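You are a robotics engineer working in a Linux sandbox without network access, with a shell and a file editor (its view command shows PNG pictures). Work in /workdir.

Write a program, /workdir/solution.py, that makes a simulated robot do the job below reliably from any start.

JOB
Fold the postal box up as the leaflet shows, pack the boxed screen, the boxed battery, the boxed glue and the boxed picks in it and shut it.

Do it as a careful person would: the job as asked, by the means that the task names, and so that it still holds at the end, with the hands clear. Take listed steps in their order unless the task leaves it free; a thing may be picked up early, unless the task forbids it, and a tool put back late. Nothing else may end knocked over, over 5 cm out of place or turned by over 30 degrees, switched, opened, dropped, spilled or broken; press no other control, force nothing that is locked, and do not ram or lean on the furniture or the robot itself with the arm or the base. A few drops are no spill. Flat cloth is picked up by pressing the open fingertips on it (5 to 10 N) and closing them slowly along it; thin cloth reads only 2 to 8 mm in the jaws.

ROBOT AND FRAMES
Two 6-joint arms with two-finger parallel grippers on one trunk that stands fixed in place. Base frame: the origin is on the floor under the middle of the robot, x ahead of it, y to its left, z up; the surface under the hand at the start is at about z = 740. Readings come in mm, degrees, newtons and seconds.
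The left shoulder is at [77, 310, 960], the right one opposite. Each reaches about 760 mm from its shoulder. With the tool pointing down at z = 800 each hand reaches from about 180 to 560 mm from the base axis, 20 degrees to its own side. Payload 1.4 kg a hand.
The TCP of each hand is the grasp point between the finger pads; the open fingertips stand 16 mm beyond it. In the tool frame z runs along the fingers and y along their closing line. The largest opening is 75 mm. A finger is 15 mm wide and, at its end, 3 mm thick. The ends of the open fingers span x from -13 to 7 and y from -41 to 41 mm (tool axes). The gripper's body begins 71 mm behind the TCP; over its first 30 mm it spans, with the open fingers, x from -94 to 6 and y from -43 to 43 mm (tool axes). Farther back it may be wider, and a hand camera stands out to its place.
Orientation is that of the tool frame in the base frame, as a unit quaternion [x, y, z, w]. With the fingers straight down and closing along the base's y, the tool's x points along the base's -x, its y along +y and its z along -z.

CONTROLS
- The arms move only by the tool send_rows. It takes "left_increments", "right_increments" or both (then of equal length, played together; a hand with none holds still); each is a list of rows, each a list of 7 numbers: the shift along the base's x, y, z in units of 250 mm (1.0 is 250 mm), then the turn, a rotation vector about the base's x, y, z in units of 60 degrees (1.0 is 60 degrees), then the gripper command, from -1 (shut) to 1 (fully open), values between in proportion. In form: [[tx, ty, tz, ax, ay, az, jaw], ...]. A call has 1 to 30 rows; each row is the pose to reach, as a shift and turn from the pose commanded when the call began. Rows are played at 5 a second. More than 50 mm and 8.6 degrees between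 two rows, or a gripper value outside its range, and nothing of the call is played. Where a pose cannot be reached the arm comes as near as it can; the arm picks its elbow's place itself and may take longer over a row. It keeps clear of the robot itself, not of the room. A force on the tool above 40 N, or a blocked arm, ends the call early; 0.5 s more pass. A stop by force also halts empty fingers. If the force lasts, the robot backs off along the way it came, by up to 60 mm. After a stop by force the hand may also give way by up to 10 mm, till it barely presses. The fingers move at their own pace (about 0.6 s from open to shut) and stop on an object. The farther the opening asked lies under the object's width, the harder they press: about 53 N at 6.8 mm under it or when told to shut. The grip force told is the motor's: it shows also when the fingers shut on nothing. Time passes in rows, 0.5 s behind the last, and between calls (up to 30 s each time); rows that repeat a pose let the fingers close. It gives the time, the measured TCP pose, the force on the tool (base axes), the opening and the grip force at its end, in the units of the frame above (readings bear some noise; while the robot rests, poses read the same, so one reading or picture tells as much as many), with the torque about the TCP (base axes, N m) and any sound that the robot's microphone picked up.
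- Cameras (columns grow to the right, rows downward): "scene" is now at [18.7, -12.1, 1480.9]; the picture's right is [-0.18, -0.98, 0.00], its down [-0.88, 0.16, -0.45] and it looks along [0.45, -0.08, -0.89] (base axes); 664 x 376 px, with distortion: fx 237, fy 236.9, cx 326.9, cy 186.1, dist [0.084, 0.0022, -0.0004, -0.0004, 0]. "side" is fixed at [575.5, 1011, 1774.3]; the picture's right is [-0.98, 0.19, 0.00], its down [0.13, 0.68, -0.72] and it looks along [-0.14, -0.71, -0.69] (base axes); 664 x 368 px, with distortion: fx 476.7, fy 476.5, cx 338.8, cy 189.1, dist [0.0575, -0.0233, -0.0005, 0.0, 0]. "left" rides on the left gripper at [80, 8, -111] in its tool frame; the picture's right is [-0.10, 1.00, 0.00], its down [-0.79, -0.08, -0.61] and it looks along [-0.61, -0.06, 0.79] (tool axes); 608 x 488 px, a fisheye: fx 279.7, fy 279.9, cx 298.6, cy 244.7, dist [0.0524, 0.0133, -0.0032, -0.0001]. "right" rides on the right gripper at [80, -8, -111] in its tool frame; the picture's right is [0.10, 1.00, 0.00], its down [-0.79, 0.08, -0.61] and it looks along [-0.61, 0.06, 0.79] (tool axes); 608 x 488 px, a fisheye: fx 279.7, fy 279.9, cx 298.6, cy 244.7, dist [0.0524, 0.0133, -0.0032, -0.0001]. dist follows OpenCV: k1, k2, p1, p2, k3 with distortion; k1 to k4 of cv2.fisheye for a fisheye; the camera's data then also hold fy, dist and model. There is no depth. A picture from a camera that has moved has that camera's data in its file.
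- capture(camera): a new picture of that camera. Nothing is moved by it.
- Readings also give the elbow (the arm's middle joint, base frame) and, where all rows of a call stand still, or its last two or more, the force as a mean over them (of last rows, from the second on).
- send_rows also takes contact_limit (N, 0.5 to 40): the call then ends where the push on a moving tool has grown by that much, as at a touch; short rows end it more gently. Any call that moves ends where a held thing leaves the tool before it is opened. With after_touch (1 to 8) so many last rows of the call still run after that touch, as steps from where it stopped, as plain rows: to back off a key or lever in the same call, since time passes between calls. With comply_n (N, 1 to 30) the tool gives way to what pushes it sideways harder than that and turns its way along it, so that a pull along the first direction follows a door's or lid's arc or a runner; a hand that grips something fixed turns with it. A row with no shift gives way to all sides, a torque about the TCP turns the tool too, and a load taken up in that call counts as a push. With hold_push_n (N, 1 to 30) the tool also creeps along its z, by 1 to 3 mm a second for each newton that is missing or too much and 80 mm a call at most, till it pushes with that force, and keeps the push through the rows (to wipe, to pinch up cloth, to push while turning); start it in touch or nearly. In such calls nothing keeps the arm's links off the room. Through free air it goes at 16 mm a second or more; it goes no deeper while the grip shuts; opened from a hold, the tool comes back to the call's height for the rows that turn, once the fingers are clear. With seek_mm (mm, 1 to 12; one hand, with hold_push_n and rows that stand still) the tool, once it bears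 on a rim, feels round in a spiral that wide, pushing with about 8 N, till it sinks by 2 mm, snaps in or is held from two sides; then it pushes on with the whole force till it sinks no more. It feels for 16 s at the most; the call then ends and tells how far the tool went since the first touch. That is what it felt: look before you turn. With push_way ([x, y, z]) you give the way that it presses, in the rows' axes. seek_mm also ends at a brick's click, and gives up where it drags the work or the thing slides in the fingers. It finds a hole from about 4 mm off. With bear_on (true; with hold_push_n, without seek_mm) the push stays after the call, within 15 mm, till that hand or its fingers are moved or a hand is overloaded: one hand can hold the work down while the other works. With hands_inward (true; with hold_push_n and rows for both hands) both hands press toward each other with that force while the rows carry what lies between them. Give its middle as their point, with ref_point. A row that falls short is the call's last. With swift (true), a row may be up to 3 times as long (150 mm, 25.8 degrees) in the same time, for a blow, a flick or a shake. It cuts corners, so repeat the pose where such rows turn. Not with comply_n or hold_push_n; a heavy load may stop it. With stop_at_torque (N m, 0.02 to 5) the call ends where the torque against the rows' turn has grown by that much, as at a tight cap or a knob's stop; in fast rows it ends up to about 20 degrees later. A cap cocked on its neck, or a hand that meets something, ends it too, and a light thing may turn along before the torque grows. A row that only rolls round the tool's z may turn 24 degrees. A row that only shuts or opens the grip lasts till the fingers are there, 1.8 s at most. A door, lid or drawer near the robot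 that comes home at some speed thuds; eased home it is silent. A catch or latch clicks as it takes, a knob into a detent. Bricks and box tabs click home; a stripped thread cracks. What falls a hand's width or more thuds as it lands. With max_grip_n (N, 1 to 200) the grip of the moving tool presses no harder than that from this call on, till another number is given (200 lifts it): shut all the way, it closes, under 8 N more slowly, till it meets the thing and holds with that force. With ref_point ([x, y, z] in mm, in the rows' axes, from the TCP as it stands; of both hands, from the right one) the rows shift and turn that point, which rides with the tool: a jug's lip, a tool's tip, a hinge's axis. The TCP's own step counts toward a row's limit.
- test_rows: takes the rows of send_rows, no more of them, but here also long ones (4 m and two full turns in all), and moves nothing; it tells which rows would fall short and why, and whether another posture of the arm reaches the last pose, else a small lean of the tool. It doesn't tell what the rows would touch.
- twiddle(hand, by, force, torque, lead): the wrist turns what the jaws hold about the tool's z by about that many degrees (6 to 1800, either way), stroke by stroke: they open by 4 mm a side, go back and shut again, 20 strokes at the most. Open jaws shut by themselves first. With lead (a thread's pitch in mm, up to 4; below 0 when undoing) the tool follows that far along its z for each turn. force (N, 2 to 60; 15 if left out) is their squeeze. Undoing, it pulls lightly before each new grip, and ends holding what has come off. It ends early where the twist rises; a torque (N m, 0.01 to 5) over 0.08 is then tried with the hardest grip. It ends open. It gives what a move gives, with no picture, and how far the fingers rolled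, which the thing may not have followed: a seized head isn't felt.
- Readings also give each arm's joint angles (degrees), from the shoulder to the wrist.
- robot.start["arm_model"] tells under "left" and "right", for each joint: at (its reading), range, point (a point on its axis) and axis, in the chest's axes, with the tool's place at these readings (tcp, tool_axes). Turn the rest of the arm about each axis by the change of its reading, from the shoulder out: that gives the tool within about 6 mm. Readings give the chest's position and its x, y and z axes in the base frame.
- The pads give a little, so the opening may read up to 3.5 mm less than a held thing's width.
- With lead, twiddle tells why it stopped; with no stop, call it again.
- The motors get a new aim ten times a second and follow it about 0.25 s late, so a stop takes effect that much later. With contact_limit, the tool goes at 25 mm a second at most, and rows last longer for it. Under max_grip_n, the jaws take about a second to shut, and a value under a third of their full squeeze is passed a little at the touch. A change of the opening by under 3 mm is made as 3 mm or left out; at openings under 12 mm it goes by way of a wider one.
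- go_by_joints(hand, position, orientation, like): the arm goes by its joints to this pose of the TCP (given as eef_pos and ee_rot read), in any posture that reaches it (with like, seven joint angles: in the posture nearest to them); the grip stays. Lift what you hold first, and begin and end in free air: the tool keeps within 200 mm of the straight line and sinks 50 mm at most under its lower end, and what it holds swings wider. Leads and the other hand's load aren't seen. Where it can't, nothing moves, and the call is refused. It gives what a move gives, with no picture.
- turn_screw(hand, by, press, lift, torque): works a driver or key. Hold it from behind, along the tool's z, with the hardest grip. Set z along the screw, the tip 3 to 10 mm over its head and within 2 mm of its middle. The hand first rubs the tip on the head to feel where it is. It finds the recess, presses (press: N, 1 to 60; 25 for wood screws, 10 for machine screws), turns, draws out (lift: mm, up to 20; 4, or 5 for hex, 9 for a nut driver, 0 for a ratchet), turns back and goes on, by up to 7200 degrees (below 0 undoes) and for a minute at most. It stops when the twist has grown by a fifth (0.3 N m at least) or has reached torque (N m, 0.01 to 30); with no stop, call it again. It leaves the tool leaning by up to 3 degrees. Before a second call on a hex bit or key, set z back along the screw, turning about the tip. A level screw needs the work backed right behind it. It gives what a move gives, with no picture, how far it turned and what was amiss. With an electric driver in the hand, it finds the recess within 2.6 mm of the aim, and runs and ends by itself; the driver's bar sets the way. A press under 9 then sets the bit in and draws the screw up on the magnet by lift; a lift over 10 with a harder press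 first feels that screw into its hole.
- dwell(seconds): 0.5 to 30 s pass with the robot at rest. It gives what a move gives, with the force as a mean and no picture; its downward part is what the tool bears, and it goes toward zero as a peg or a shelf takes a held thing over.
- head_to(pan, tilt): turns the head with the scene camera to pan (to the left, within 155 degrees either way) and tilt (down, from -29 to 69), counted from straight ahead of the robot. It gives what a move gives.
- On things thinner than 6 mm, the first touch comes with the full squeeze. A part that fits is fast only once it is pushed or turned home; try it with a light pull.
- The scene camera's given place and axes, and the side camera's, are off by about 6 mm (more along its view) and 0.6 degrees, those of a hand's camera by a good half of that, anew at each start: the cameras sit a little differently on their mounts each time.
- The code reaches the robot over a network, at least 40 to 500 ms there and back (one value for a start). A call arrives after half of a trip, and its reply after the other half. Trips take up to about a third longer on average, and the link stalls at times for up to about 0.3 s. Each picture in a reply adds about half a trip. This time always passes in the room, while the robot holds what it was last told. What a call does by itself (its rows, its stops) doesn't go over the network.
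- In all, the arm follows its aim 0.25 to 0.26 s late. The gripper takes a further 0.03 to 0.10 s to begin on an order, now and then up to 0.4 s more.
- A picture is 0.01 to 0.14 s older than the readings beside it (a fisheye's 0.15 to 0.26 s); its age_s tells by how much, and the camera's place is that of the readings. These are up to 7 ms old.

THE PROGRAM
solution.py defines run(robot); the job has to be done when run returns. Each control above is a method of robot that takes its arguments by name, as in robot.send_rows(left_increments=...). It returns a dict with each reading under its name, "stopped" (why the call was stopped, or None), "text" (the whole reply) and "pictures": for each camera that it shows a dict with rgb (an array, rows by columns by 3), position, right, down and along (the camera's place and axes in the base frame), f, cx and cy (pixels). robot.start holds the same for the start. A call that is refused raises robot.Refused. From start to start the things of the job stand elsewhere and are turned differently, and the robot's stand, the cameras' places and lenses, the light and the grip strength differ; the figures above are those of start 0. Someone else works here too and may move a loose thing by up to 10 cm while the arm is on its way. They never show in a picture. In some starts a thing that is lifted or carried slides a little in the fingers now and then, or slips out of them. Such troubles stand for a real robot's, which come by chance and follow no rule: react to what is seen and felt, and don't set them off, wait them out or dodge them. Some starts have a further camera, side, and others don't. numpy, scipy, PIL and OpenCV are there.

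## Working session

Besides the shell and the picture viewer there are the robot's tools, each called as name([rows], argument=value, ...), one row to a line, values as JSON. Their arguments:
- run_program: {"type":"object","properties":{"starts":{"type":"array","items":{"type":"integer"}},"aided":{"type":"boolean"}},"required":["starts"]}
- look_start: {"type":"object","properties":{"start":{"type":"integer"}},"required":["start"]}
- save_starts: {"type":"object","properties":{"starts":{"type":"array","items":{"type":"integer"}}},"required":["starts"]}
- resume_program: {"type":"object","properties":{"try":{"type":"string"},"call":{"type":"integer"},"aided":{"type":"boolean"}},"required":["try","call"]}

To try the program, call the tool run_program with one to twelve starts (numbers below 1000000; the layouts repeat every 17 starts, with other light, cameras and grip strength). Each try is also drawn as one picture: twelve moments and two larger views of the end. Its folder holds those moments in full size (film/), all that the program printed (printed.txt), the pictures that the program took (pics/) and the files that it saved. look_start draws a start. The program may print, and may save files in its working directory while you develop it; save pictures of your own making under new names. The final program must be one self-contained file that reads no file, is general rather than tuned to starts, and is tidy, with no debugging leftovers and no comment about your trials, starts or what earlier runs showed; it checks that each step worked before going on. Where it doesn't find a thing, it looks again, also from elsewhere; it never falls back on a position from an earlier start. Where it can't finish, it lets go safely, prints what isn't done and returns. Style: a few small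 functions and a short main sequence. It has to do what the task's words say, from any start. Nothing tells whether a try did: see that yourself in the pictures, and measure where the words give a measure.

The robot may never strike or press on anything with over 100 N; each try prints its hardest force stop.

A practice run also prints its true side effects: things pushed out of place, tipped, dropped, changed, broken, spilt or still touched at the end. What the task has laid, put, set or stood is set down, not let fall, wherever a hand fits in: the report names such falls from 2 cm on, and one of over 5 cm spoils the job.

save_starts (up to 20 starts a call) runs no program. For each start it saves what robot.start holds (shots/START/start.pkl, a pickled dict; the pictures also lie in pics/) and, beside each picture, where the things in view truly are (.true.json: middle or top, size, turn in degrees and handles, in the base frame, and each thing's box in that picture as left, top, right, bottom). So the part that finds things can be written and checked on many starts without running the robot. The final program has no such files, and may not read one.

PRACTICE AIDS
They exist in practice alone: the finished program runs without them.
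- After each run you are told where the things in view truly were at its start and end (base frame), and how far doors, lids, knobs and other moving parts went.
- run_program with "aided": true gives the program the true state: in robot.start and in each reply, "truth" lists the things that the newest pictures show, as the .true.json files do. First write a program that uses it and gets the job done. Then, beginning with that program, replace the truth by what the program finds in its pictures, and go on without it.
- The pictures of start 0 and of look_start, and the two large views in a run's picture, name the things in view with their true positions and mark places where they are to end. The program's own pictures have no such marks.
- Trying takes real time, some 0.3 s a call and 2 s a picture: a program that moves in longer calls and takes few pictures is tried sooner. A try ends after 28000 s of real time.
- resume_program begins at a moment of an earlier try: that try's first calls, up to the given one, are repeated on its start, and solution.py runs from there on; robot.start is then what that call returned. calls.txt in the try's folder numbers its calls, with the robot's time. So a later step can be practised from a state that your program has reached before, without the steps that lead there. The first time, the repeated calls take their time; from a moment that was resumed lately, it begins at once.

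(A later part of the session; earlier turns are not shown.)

View /tmp/a.png

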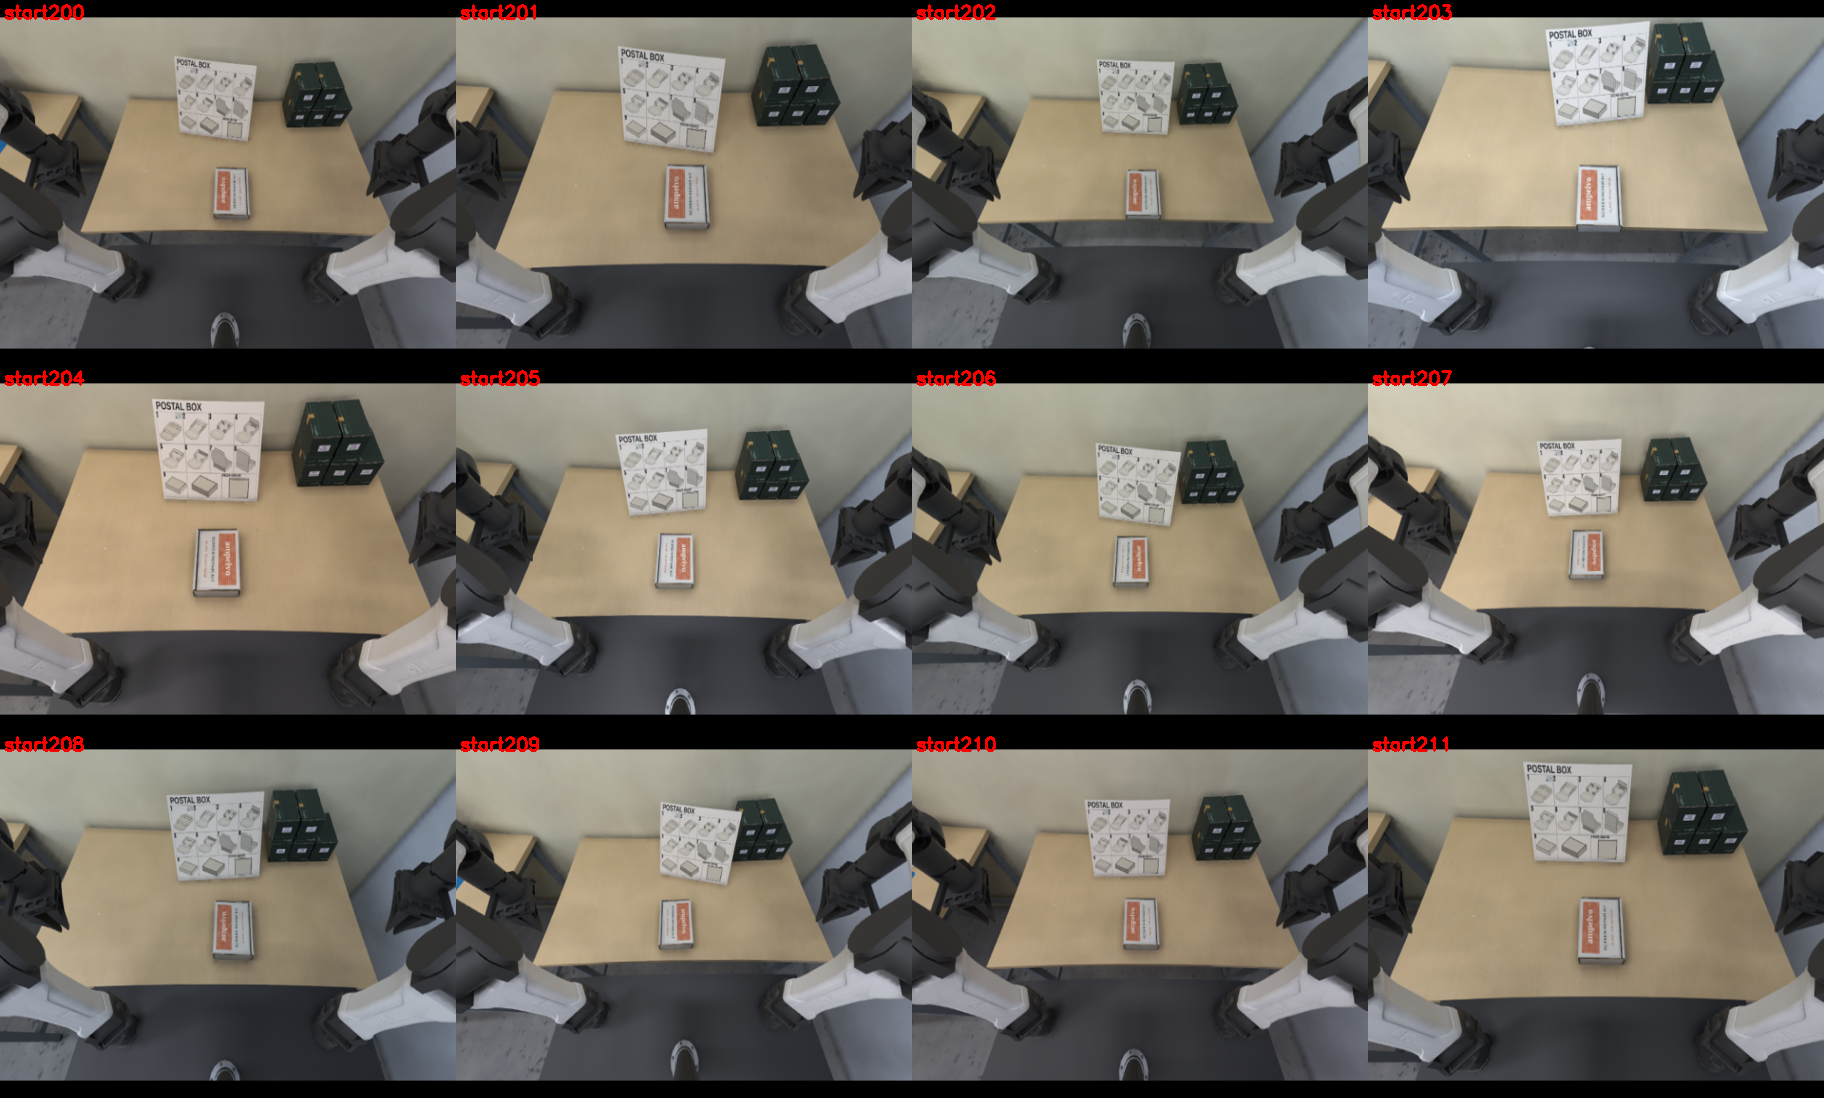

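View /workdir/runs/099_start208/film.png

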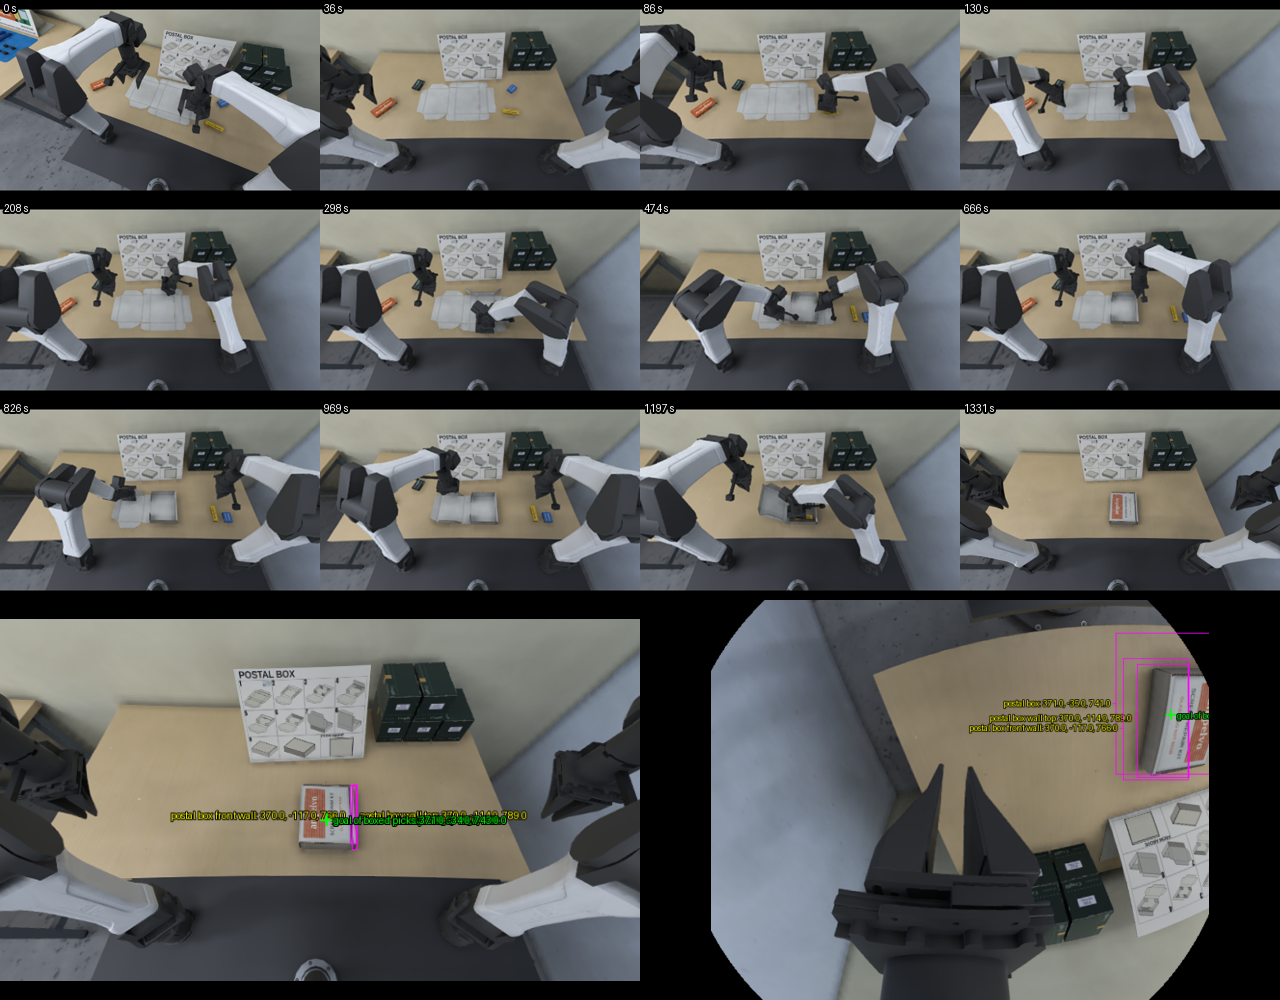

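```bash
cd /workdir/runs && python3 - <<'E'
import glob, cv2, numpy as np, os
fs = sorted(glob.glob('099_start208/pics/*.png'))[-8:]
ims=[]
for f in fs:
    im=cv2.resize(cv2.imread(f),(456,366),interpolation=cv2.INTER_AREA); cv2.putText(im,os.path.basename(f),(4,18),0,0.6,(0,0,255),2); ims.append(im)
cv2.imwrite('/tmp/a.png',np.vstack([np.hstack(ims[i:i+4]) for i in (0,4)]))
E
tail -3 099_start208/calls.txt
```

```text
480 1325.2 s send_rows
481 1327.8 s send_rows
482 1331.3 s send_rows
```

View /tmp/a.png

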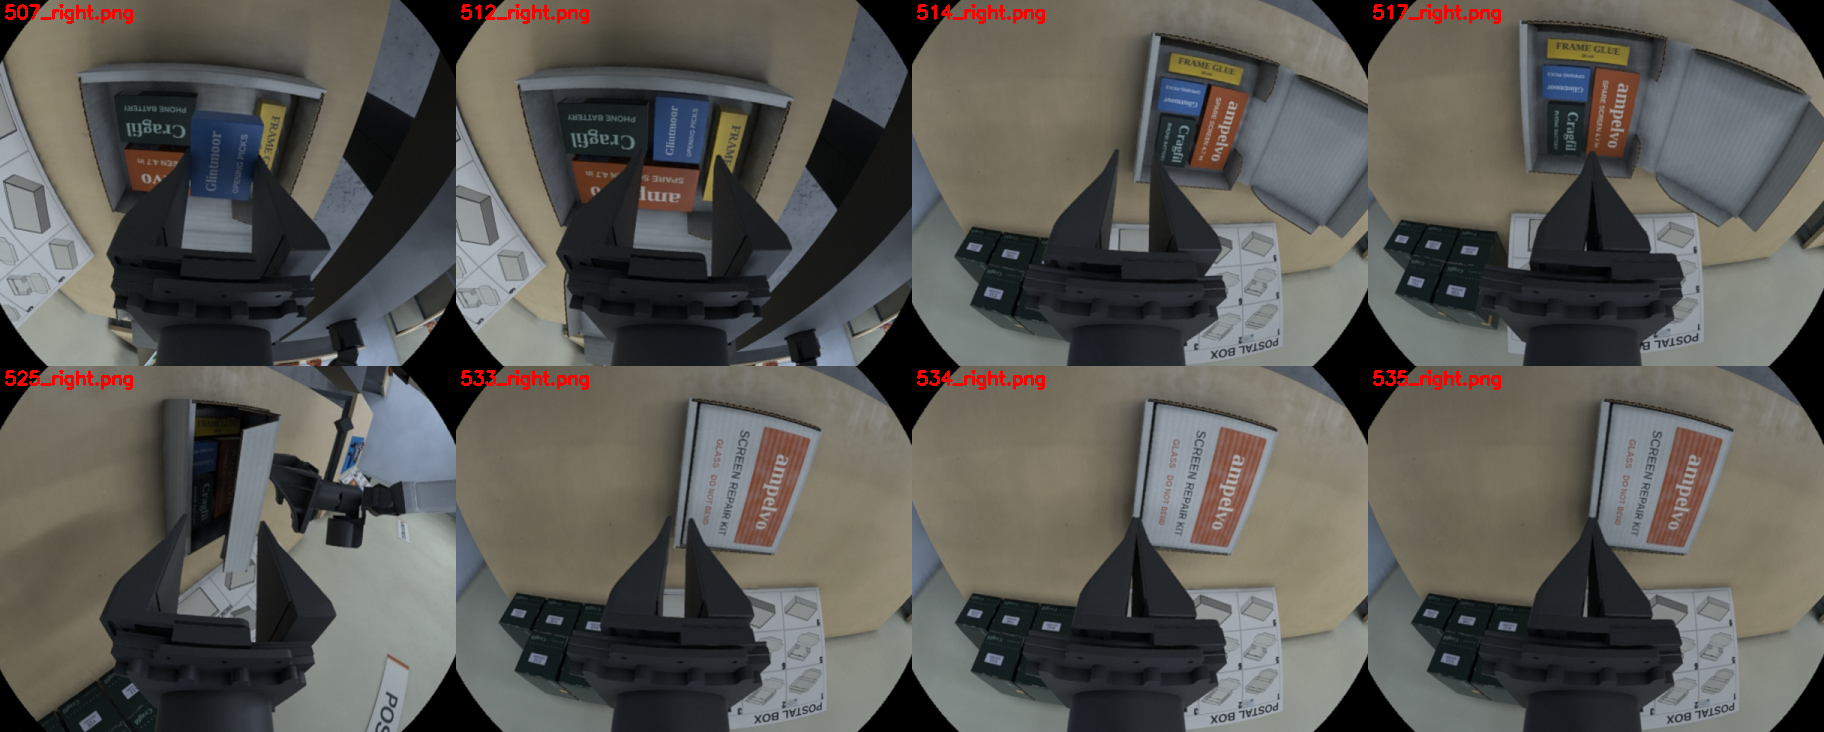

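run_program(starts=[212,213,214,215,216])

```text
start 212: the program ran to its end; ended at 1343 s after 455 calls; force stops 0; side effects: none; picture: runs/100_start212/film.png
truly, at the start (base frame, mm): postal box middle [386.0, 2.0, 741.0], turned -158.0 degrees; boxed screen middle [303.0, 285.0, 749.0], turned 141.0 degrees; postal box inside top [387.0, 1.0, 743.0], turned -158.0 degrees; boxed battery middle [633.0, 222.0, 749.0], turned 81.0 degrees; boxed glue middle [445.0, -384.0, 750.0], turned 85.0 degrees; boxed picks middle [565.0, -393.0, 748.0], turned -169.0 degrees; postal box inner wall middle [326.0, 150.0, 741.0], turned to 0.0 degrees (shut 90.0, open 0.0); postal box wall top middle [336.0, 126.0, 741.0], turned to -0.0 degrees (shut 90.0, open 0.0); postal box front wall middle [346.0, 100.0, 741.0], turned to -0.0 degrees (shut 90.0, open 0.0); postal box right front ear middle [229.0, 55.0, 741.0], turned to -0.0 degrees (shut 90.0, open 0.0); postal box left front ear middle [462.0, 149.0, 741.0], turned to -0.0 degrees (shut 90.0, open 0.0); postal box right side middle [270.0, -45.0, 741.0], turned to 0.0 degrees (shut 90.0, open 0.0); postal box left side middle [503.0, 49.0, 741.0], turned to 0.0 degrees (shut 90.0, open 0.0); postal box back wall middle [426.0, -96.0, 741.0], turned to -0.0 degrees (shut 90.0, open 0.0); postal box right lid wing middle [358.0, -235.0, 741.0], turned to 0.0 degrees (shut 90.0, open 0.0); postal box right back ear middle [309.0, -142.0, 741.0], turned to 0.0 degrees (shut 90.0, open 0.0)
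truly, at the end (base frame, mm): postal box middle [394.0, 30.0, 741.0], turned -180.0 degrees; boxed screen middle [412.0, -8.0, 752.0], turned 90.0 degrees; postal box inside top [394.0, 28.0, 743.0], turned -180.0 degrees; boxed battery middle [439.0, 57.0, 752.0], turned 90.0 degrees; boxed glue middle [326.0, 29.0, 753.0], turned -180.0 degrees; boxed picks middle [368.0, 57.0, 751.0], turned 180.0 degrees; postal box wall top middle [394.0, 109.0, 789.0], turned to 94.0 degrees (shut 90.0, open 0.0); postal box front wall middle [394.0, 112.0, 766.0], turned to 89.4 degrees (shut 90.0, open 0.0)
truly, parts that move: postal box inner wall turns from 90 (shut) to 0 (open) degrees: 0 at the start, -0.1 to 110 on the way, 85.1 at the end; postal box wall top turns from 90 (shut) to 0 (open) degrees: -0 at the start, -0 to 97.4 on the way, 94 at the end; postal box front wall turns from 90 (shut) to 0 (open) degrees: -0 at the start, -0.1 to 90.5 on the way, 89.4 at the end; postal box right front ear turns from 90 (shut) to 0 (open) degrees: -0 at the start, -78.9 to 161.9 on the way, 89.6 at the end; postal box left front ear turns from 90 (shut) to 0 (open) degrees: -0 at the start, -78.9 to 161.4 on the way, 89.6 at the end; postal box right side turns from 90 (shut) to 0 (open) degrees: 0 at the start, 0 to 161.7 on the way, 89.9 at the end; postal box left side turns from 90 (shut) to 0 (open) degrees: 0 at the start, 0 to 161.1 on the way, 89.9 at the end; postal box back wall turns from 90 (shut) to 0 (open) degrees: -0 at the start, -0.5 to 90.5 on the way, 87.5 at the end

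start 213: the program ran to its end; ended at 1422 s after 529 calls; force stops 0; side effects: none; picture: runs/100_start213/film.png
truly, at the start (base frame, mm): postal box middle [461.0, 23.0, 741.0], turned -1.0 degrees; boxed screen middle [655.0, 452.0, 749.0], turned -89.0 degrees; postal box inside top [461.0, 24.0, 743.0], turned -1.0 degrees; boxed battery middle [692.0, 341.0, 749.0], turned 148.0 degrees; boxed glue middle [408.0, -342.0, 750.0], turned -176.0 degrees; boxed picks middle [537.0, -264.0, 748.0], turned 23.0 degrees; postal box left front ear middle [335.0, -84.0, 741.0], turned to -0.0 degrees (shut 90.0, open 0.0); postal box left side middle [335.0, 24.0, 741.0], turned to 0.0 degrees (shut 90.0, open 0.0); postal box wall top middle [460.0, -111.0, 741.0], turned to -0.0 degrees (shut 90.0, open 0.0); postal box inner wall middle [460.0, -137.0, 741.0], turned to -0.0 degrees (shut 90.0, open 0.0); postal box front wall middle [460.0, -83.0, 741.0], turned to -0.0 degrees (shut 90.0, open 0.0); postal box left back ear middle [337.0, 129.0, 741.0], turned to 0.0 degrees (shut 90.0, open 0.0); postal box right front ear middle [586.0, -86.0, 741.0], turned to -0.0 degrees (shut 90.0, open 0.0); postal box back wall middle [462.0, 128.0, 741.0], turned to -0.0 degrees (shut 90.0, open 0.0); postal box lid flap middle [464.0, 325.0, 741.0], turned to 0.0 degrees (shut 90.0, open 0.0); postal box left lid wing middle [348.0, 233.0, 741.0], turned to 0.0 degrees (shut 90.0, open 0.0)
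truly, at the end (base frame, mm): postal box middle [386.0, -34.0, 741.0], turned -1.0 degrees; boxed screen middle [404.0, 3.0, 752.0], turned -91.0 degrees; postal box inside top [386.0, -32.0, 743.0], turned -1.0 degrees; boxed battery middle [432.0, -63.0, 752.0], turned 90.0 degrees; boxed glue middle [317.0, -36.0, 753.0], turned -1.0 degrees; boxed picks middle [361.0, -65.0, 751.0], turned 0.0 degrees; postal box wall top middle [385.0, -112.0, 789.0], turned to 94.1 degrees (shut 90.0, open 0.0); postal box left front ear middle [312.0, -111.0, 766.0], turned to 89.6 degrees (shut 90.0, open 0.0); postal box front wall middle [385.0, -116.0, 766.0], turned to 89.4 degrees (shut 90.0, open 0.0); postal box inner wall middle [385.0, -108.0, 765.0], turned to 85.1 degrees (shut 90.0, open 0.0)
truly, parts that move: postal box left front ear turns from 90 (shut) to 0 (open) degrees: -0 at the start, -78.9 to 162.6 on the way, 89.6 at the end; postal box left side turns from 90 (shut) to 0 (open) degrees: 0 at the start, 0 to 161.7 on the way, 89.9 at the end; postal box wall top turns from 90 (shut) to 0 (open) degrees: -0 at the start, -0 to 97.5 on the way, 94.1 at the end; postal box inner wall turns from 90 (shut) to 0 (open) degrees: -0 at the start, -0.1 to 108.9 on the way, 85.1 at the end; postal box front wall turns from 90 (shut) to 0 (open) degrees: -0 at the start, -0.1 to 90.5 on the way, 89.4 at the end; postal box left back ear turns from 90 (shut) to 0 (open) degrees: 0 at the start, -78.9 to 162 on the way, 89.4 at the end; postal box right front ear turns from 90 (shut) to 0 (open) degrees: -0 at the start, -78.9 to 158.5 on the way, 89.6 at the end; postal box back wall turns from 90 (shut) to 0 (open) degrees: -0 at the start, -0.4 to 90.5 on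 the way, 87.5 at the end

start 214: the program ran to its end; ended at 1392 s after 525 calls; force stops 0; side effects: none; picture: runs/100_start214/film.png
truly, at the start (base frame, mm): postal box middle [482.0, 70.0, 741.0], turned 164.0 degrees; boxed screen middle [529.0, 331.0, 749.0], turned 86.0 degrees; postal box inside top [481.0, 69.0, 743.0], turned 164.0 degrees; boxed battery middle [707.0, 414.0, 749.0], turned 81.0 degrees; boxed glue middle [364.0, -331.0, 750.0], turned -26.0 degrees; boxed picks middle [590.0, -307.0, 748.0], turned -106.0 degrees; postal box lid flap middle [401.0, -221.0, 741.0], turned to 0.0 degrees (shut 90.0, open 0.0); postal box right front ear middle [390.0, 208.0, 741.0], turned to -0.0 degrees (shut 90.0, open 0.0); postal box lid middle [426.0, -128.0, 741.0], turned to 0.0 degrees (shut 90.0, open 0.0); postal box left lid wing middle [537.0, -162.0, 741.0], turned to 0.0 degrees (shut 90.0, open 0.0)
truly, at the end (base frame, mm): postal box middle [390.0, 35.0, 741.0], turned -179.0 degrees; boxed screen middle [408.0, -2.0, 752.0], turned 90.0 degrees; postal box inside top [390.0, 33.0, 743.0], turned -179.0 degrees; boxed battery middle [435.0, 63.0, 752.0], turned 90.0 degrees; boxed glue middle [320.0, 36.0, 753.0], turned 1.0 degrees; boxed picks middle [364.0, 65.0, 751.0], turned 1.0 degrees; postal box right front ear middle [317.0, 112.0, 766.0], turned to 89.6 degrees (shut 90.0, open 0.0); postal box wall top middle [389.0, 113.0, 789.0], turned to 94.1 degrees (shut 90.0, open 0.0)
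truly, parts that move: postal box lid flap turns from 90 (shut) to 0 (open) degrees: 0 at the start, 0 to 110.3 on the way, 84.7 at the end; postal box right front ear turns from 90 (shut) to 0 (open) degrees: -0 at the start, -78.9 to 162.5 on the way, 89.6 at the end; postal box lid turns from 90 (shut) to 0 (open) degrees: 0 at the start, -1.5 to 95 on the way, 95 at the end; postal box left lid wing turns from 90 (shut) to 0 (open) degrees: 0 at the start, 0 to 164.8 on the way, 87.8 at the end; postal box inner wall turns from 90 (shut) to 0 (open) degrees: 0 at the start, -0.1 to 108.4 on the way, 85 at the end; postal box right side turns from 90 (shut) to 0 (open) degrees: 0 at the start, 0 to 161.8 on the way, 90 at the end; postal box front wall turns from 90 (shut) to 0 (open) degrees: -0 at the start, -0.1 to 90.6 on the way, 89.4 at the end; postal box wall top turns from 90 (shut) to 0 (open) degrees: -0 at the start, -0 to 97.5 on the way, 94.1 at the end

start 215: the program ran to its end; ended at 1378 s after 511 calls; force stops 0; side effects: none; picture: runs/100_start215/film.png
truly, at the start (base frame, mm): postal box middle [404.0, -71.0, 741.0], turned -24.0 degrees; boxed screen middle [380.0, 339.0, 749.0], turned -115.0 degrees; postal box inside top [404.0, -69.0, 743.0], turned -24.0 degrees; boxed battery middle [609.0, 298.0, 749.0], turned -52.0 degrees; boxed glue middle [354.0, -412.0, 750.0], turned 57.0 degrees; boxed picks middle [437.0, -308.0, 748.0], turned -134.0 degrees; postal box left back ear middle [332.0, 76.0, 741.0], turned to 0.0 degrees (shut 90.0, open 0.0); postal box inner wall middle [338.0, -217.0, 741.0], turned to -0.0 degrees (shut 90.0, open 0.0); postal box wall top middle [349.0, -193.0, 741.0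], turned to -0.0 degrees (shut 90.0, open 0.0); postal box front wall middle [361.0, -168.0, 741.0], turned to -0.0 degrees (shut 90.0, open 0.0); postal box left lid wing middle [384.0, 167.0, 741.0], turned to 0.0 degrees (shut 90.0, open 0.0); postal box right front ear middle [475.0, -220.0, 741.0], turned to -0.0 degrees (shut 90.0, open 0.0); postal box left side middle [289.0, -20.0, 741.0], turned to 0.0 degrees (shut 90.0, open 0.0); postal box back wall middle [447.0, 26.0, 741.0], turned to -0.0 degrees (shut 90.0, open 0.0); postal box lid middle [488.0, 117.0, 741.0], turned to 0.0 degrees (shut 90.0, open 0.0); postal box right side middle [519.0, -122.0, 741.0], turned to 0.0 degrees (shut 90.0, open 0.0)
truly, at the end (base frame, mm): postal box middle [393.0, -21.0, 741.0], turned 1.0 degrees; boxed screen middle [409.0, 18.0, 752.0], turned -89.0 degrees; postal box inside top [393.0, -19.0, 743.0], turned 1.0 degrees; boxed battery middle [438.0, -47.0, 752.0], turned -89.0 degrees; boxed glue middle [323.0, -24.0, 753.0], turned -179.0 degrees; boxed picks middle [367.0, -52.0, 751.0], turned 1.0 degrees; postal box left front ear middle [322.0, -100.0, 766.0], turned to 89.6 degrees (shut 90.0, open 0.0); postal box wall top middle [394.0, -99.0, 789.0], turned to 93.9 degrees (shut 90.0, open 0.0)
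truly, parts that move: postal box left back ear turns from 90 (shut) to 0 (open) degrees: 0 at the start, -78.9 to 162.1 on the way, 89.4 at the end; postal box inner wall turns from 90 (shut) to 0 (open) degrees: -0 at the start, -0.1 to 110.5 on the way, 85.2 at the end; postal box wall top turns from 90 (shut) to 0 (open) degrees: -0 at the start, -0 to 97.5 on the way, 93.9 at the end; postal box front wall turns from 90 (shut) to 0 (open) degrees: -0 at the start, -0.1 to 90.5 on the way, 89.4 at the end; postal box left lid wing turns from 90 (shut) to 0 (open) degrees: 0 at the start, 0 to 166.8 on the way, 87.8 at the end; postal box right front ear turns from 90 (shut) to 0 (open) degrees: -0 at the start, -78.9 to 160.5 on the way, 89.6 at the end; postal box left side turns from 90 (shut) to 0 (open) degrees: 0 at the start, 0 to 161.5 on the way, 89.9 at the end; postal box back wall turns from 90 (shut) to 0 (open) degrees: -0 at the start, -1 to 90.5 on the way, 87.5 at the end

start 216: the program ran to its end; ended at 1271 s after 458 calls; force stops 0; side effects: none; picture: runs/100_start216/film.png
truly, at the start (base frame, mm): postal box middle [336.0, -44.0, 741.0], turned 9.0 degrees; boxed screen middle [345.0, 428.0, 749.0], turned -141.0 degrees; postal box inside top [335.0, -42.0, 743.0], turned 9.0 degrees; boxed battery middle [476.0, 326.0, 749.0], turned -171.0 degrees; boxed glue middle [322.0, -499.0, 750.0], turned -29.0 degrees; boxed picks middle [293.0, -303.0, 748.0], turned -59.0 degrees; postal box left front ear middle [229.0, -170.0, 741.0], turned to -0.0 degrees (shut 90.0, open 0.0); postal box front wall middle [353.0, -148.0, 741.0], turned to -0.0 degrees (shut 90.0, open 0.0); postal box wall top middle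 [357.0, -175.0, 741.0], turned to -0.0 degrees (shut 90.0, open 0.0); postal box inner wall middle [361.0, -202.0, 741.0], turned to -0.0 degrees (shut 90.0, open 0.0); postal box left side middle [211.0, -64.0, 741.0], turned to 0.0 degrees (shut 90.0, open 0.0); postal box lid flap middle [287.0, 254.0, 741.0], turned to 0.0 degrees (shut 90.0, open 0.0); postal box right front ear middle [477.0, -130.0, 741.0], turned to -0.0 degrees (shut 90.0, open 0.0); postal box right side middle [460.0, -24.0, 741.0], turned to 0.0 degrees (shut 90.0, open 0.0); postal box left back ear middle [195.0, 40.0, 741.0], turned to 0.0 degrees (shut 90.0, open 0.0); postal box back wall middle [319.0, 61.0, 741.0], turned to -0.0 degrees (shut 90.0, open 0.0)
truly, at the end (base frame, mm): postal box middle [370.0, -33.0, 741.0], turned 0.0 degrees; boxed screen middle [386.0, 6.0, 752.0], turned -89.0 degrees; postal box inside top [370.0, -31.0, 743.0], turned 0.0 degrees; boxed battery middle [418.0, -59.0, 752.0], turned 90.0 degrees; boxed glue middle [301.0, -35.0, 753.0], turned -180.0 degrees; boxed picks middle [346.0, -65.0, 751.0], turned 0.0 degrees; postal box left front ear middle [299.0, -112.0, 765.0], turned to 89.6 degrees (shut 90.0, open 0.0); postal box wall top middle [371.0, -112.0, 789.0], turned to 94.0 degrees (shut 90.0, open 0.0); postal box front wall middle [371.0, -115.0, 766.0], turned to 89.4 degrees (shut 90.0, open 0.0); postal box inner wall middle [371.0, -108.0, 765.0], turned to 85.1 degrees (shut 90.0, open 0.0)
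truly, parts that move: postal box left front ear turns from 90 (shut) to 0 (open) degrees: -0 at the start, -78.9 to 161.6 on the way, 89.6 at the end; postal box front wall turns from 90 (shut) to 0 (open) degrees: -0 at the start, -0.1 to 90.6 on the way, 89.4 at the end; postal box wall top turns from 90 (shut) to 0 (open) degrees: -0 at the start, -0 to 97.7 on the way, 94 at the end; postal box inner wall turns from 90 (shut) to 0 (open) degrees: -0 at the start, -0 to 110.1 on the way, 85.1 at the end; postal box left side turns from 90 (shut) to 0 (open) degrees: 0 at the start, 0 to 161.8 on the way, 90.1 at the end; postal box lid flap turns from 90 (shut) to 0 (open) degrees: 0 at the start, 0 to 116.3 on the way, 84.7 at the end; postal box right front ear turns from 90 (shut) to 0 (open) degrees: -0 at the start, -78.9 to 160 on the way, 89.6 at the end; postal box right side turns from 90 (shut) to 0 (open) degrees: 0 at the start, 0 to 161.3 on the way, 89.8 at the end
```

```bash
cd /workdir/runs && for d in 100_start*; do echo "$d: printed=[$(head -3 $d/printed.txt)]"; done; python3 - <<'E'
import glob, cv2, numpy as np, os
ims=[]
for d in sorted(glob.glob('099_start*')+glob.glob('100_start*')):
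    f=sorted(glob.glob(d+'/pics/*.png'))[-1]
    im=cv2.resize(cv2.imread(f)[10:290,90:510],(300,200),interpolation=cv2.INTER_AREA); cv2.putText(im,d[-3:],(4,18),0,0.6,(0,0,255),2); ims.append(im)
while len(ims)%6: ims.append(ims[0]*0)
cv2.imwrite('/tmp/a.png',np.vstack([np.hstack(ims[i:i+6]) for i in range(0,len(ims),6)]))
E
```

```text
100_start212: printed=[]
100_start213: printed=[]
100_start214: printed=[]
100_start215: printed=[]
100_start216: printed=[]
```

View /tmp/a.png

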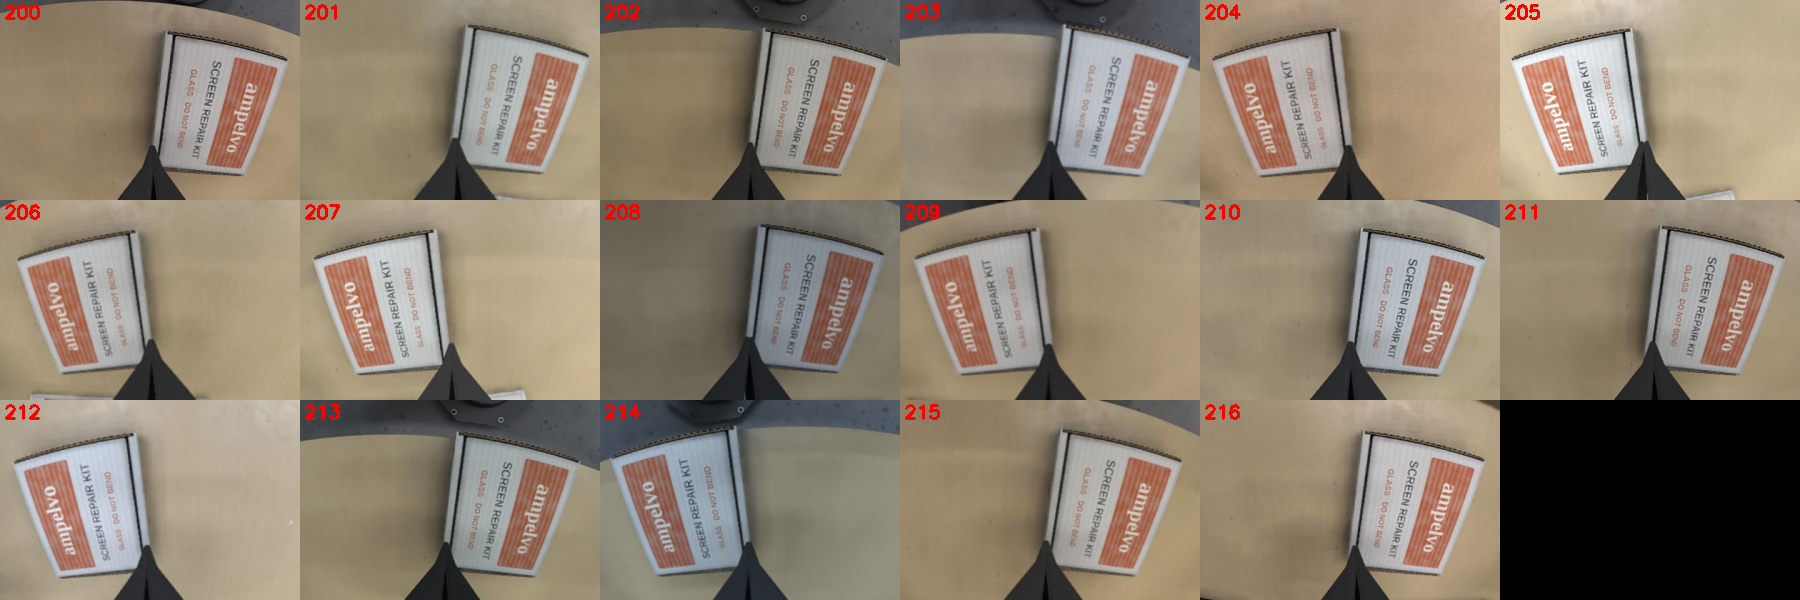

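```bash
cd /workdir && md5sum solution.py runs/099_start200/solution.py runs/100_start216/solution.py && grep -n -E "^(import|from) " solution.py; echo "--- suspicious:"; grep -n -i -E "truth|pickle|open\(|imread|imwrite|debug|trial|earlier run|start [0-9]|TODO" solution.py; echo "--- comments:"; grep -n "#" solution.py | cut -c1-140; echo "--- run():"; sed -n '/^def run/,$p' solution.py
```

```text
de8309d36c174a54d469e3a2132d96be  solution.py
de8309d36c174a54d469e3a2132d96be  runs/099_start200/solution.py
de8309d36c174a54d469e3a2132d96be  runs/100_start216/solution.py
7:import collections
8:import contextlib
9:import copy
10:import functools
11:import itertools
12:import re
14:import numpy as np
15:import cv2
16:from scipy.optimize import least_squares
17:from scipy.spatial.transform import Rotation
--- suspicious:
--- comments:
19:# ---------------------------------------------------------------- geometry
116:# ---------------------------------------------------------------- the arms
133:    # joint zeros (6), give under the arm's weight (4), camera shift (3) and turn (3), base shift (3) and tilt (2)
329:# ---------------------------------------------------------------- the cameras
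386:# ---------------------------------------------------------------- finding the blank
389:# half of the flat blank's outline in its own frame: x across, y toward the lid, origin in the floor's middle
554:# ---------------------------------------------------------------- the box
699:# ---------------------------------------------------------------- seeing the box
797:# ---------------------------------------------------------------- seeing the four small boxes
799:# length, width and height; colour against the card's; place in the postal box as u, v and turn
863:# ---------------------------------------------------------------- two hands at the box
995:# ---------------------------------------------------------------- folding
1000:# a point of the crease, the panel's length, the hand's turn, the angle to bend to, the one kept, the spot to hold
1355:# ---------------------------------------------------------------- moving things
1357:# the box's best distance from the robot, and the points of one half of the table to look at
1626:# ---------------------------------------------------------------- the job
--- run():
def run(robot):
    rig = Rig(robot)
    try:
        folder = Folder(rig, find_blank(rig))
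    except Halt as trouble:
        print(f'Stopped: {trouble}. Not done: folding, packing and shutting the box.')
        return
    steps = plan(folder, Packer(folder))
    try:
        while steps:
            perform(folder, *steps[0][1:])
            del steps[0]
    except Exception as trouble:
        print(f'Stopped: {trouble}. Not done:', '; '.join(name for name, *_ in steps))
    folder.back_off()
```

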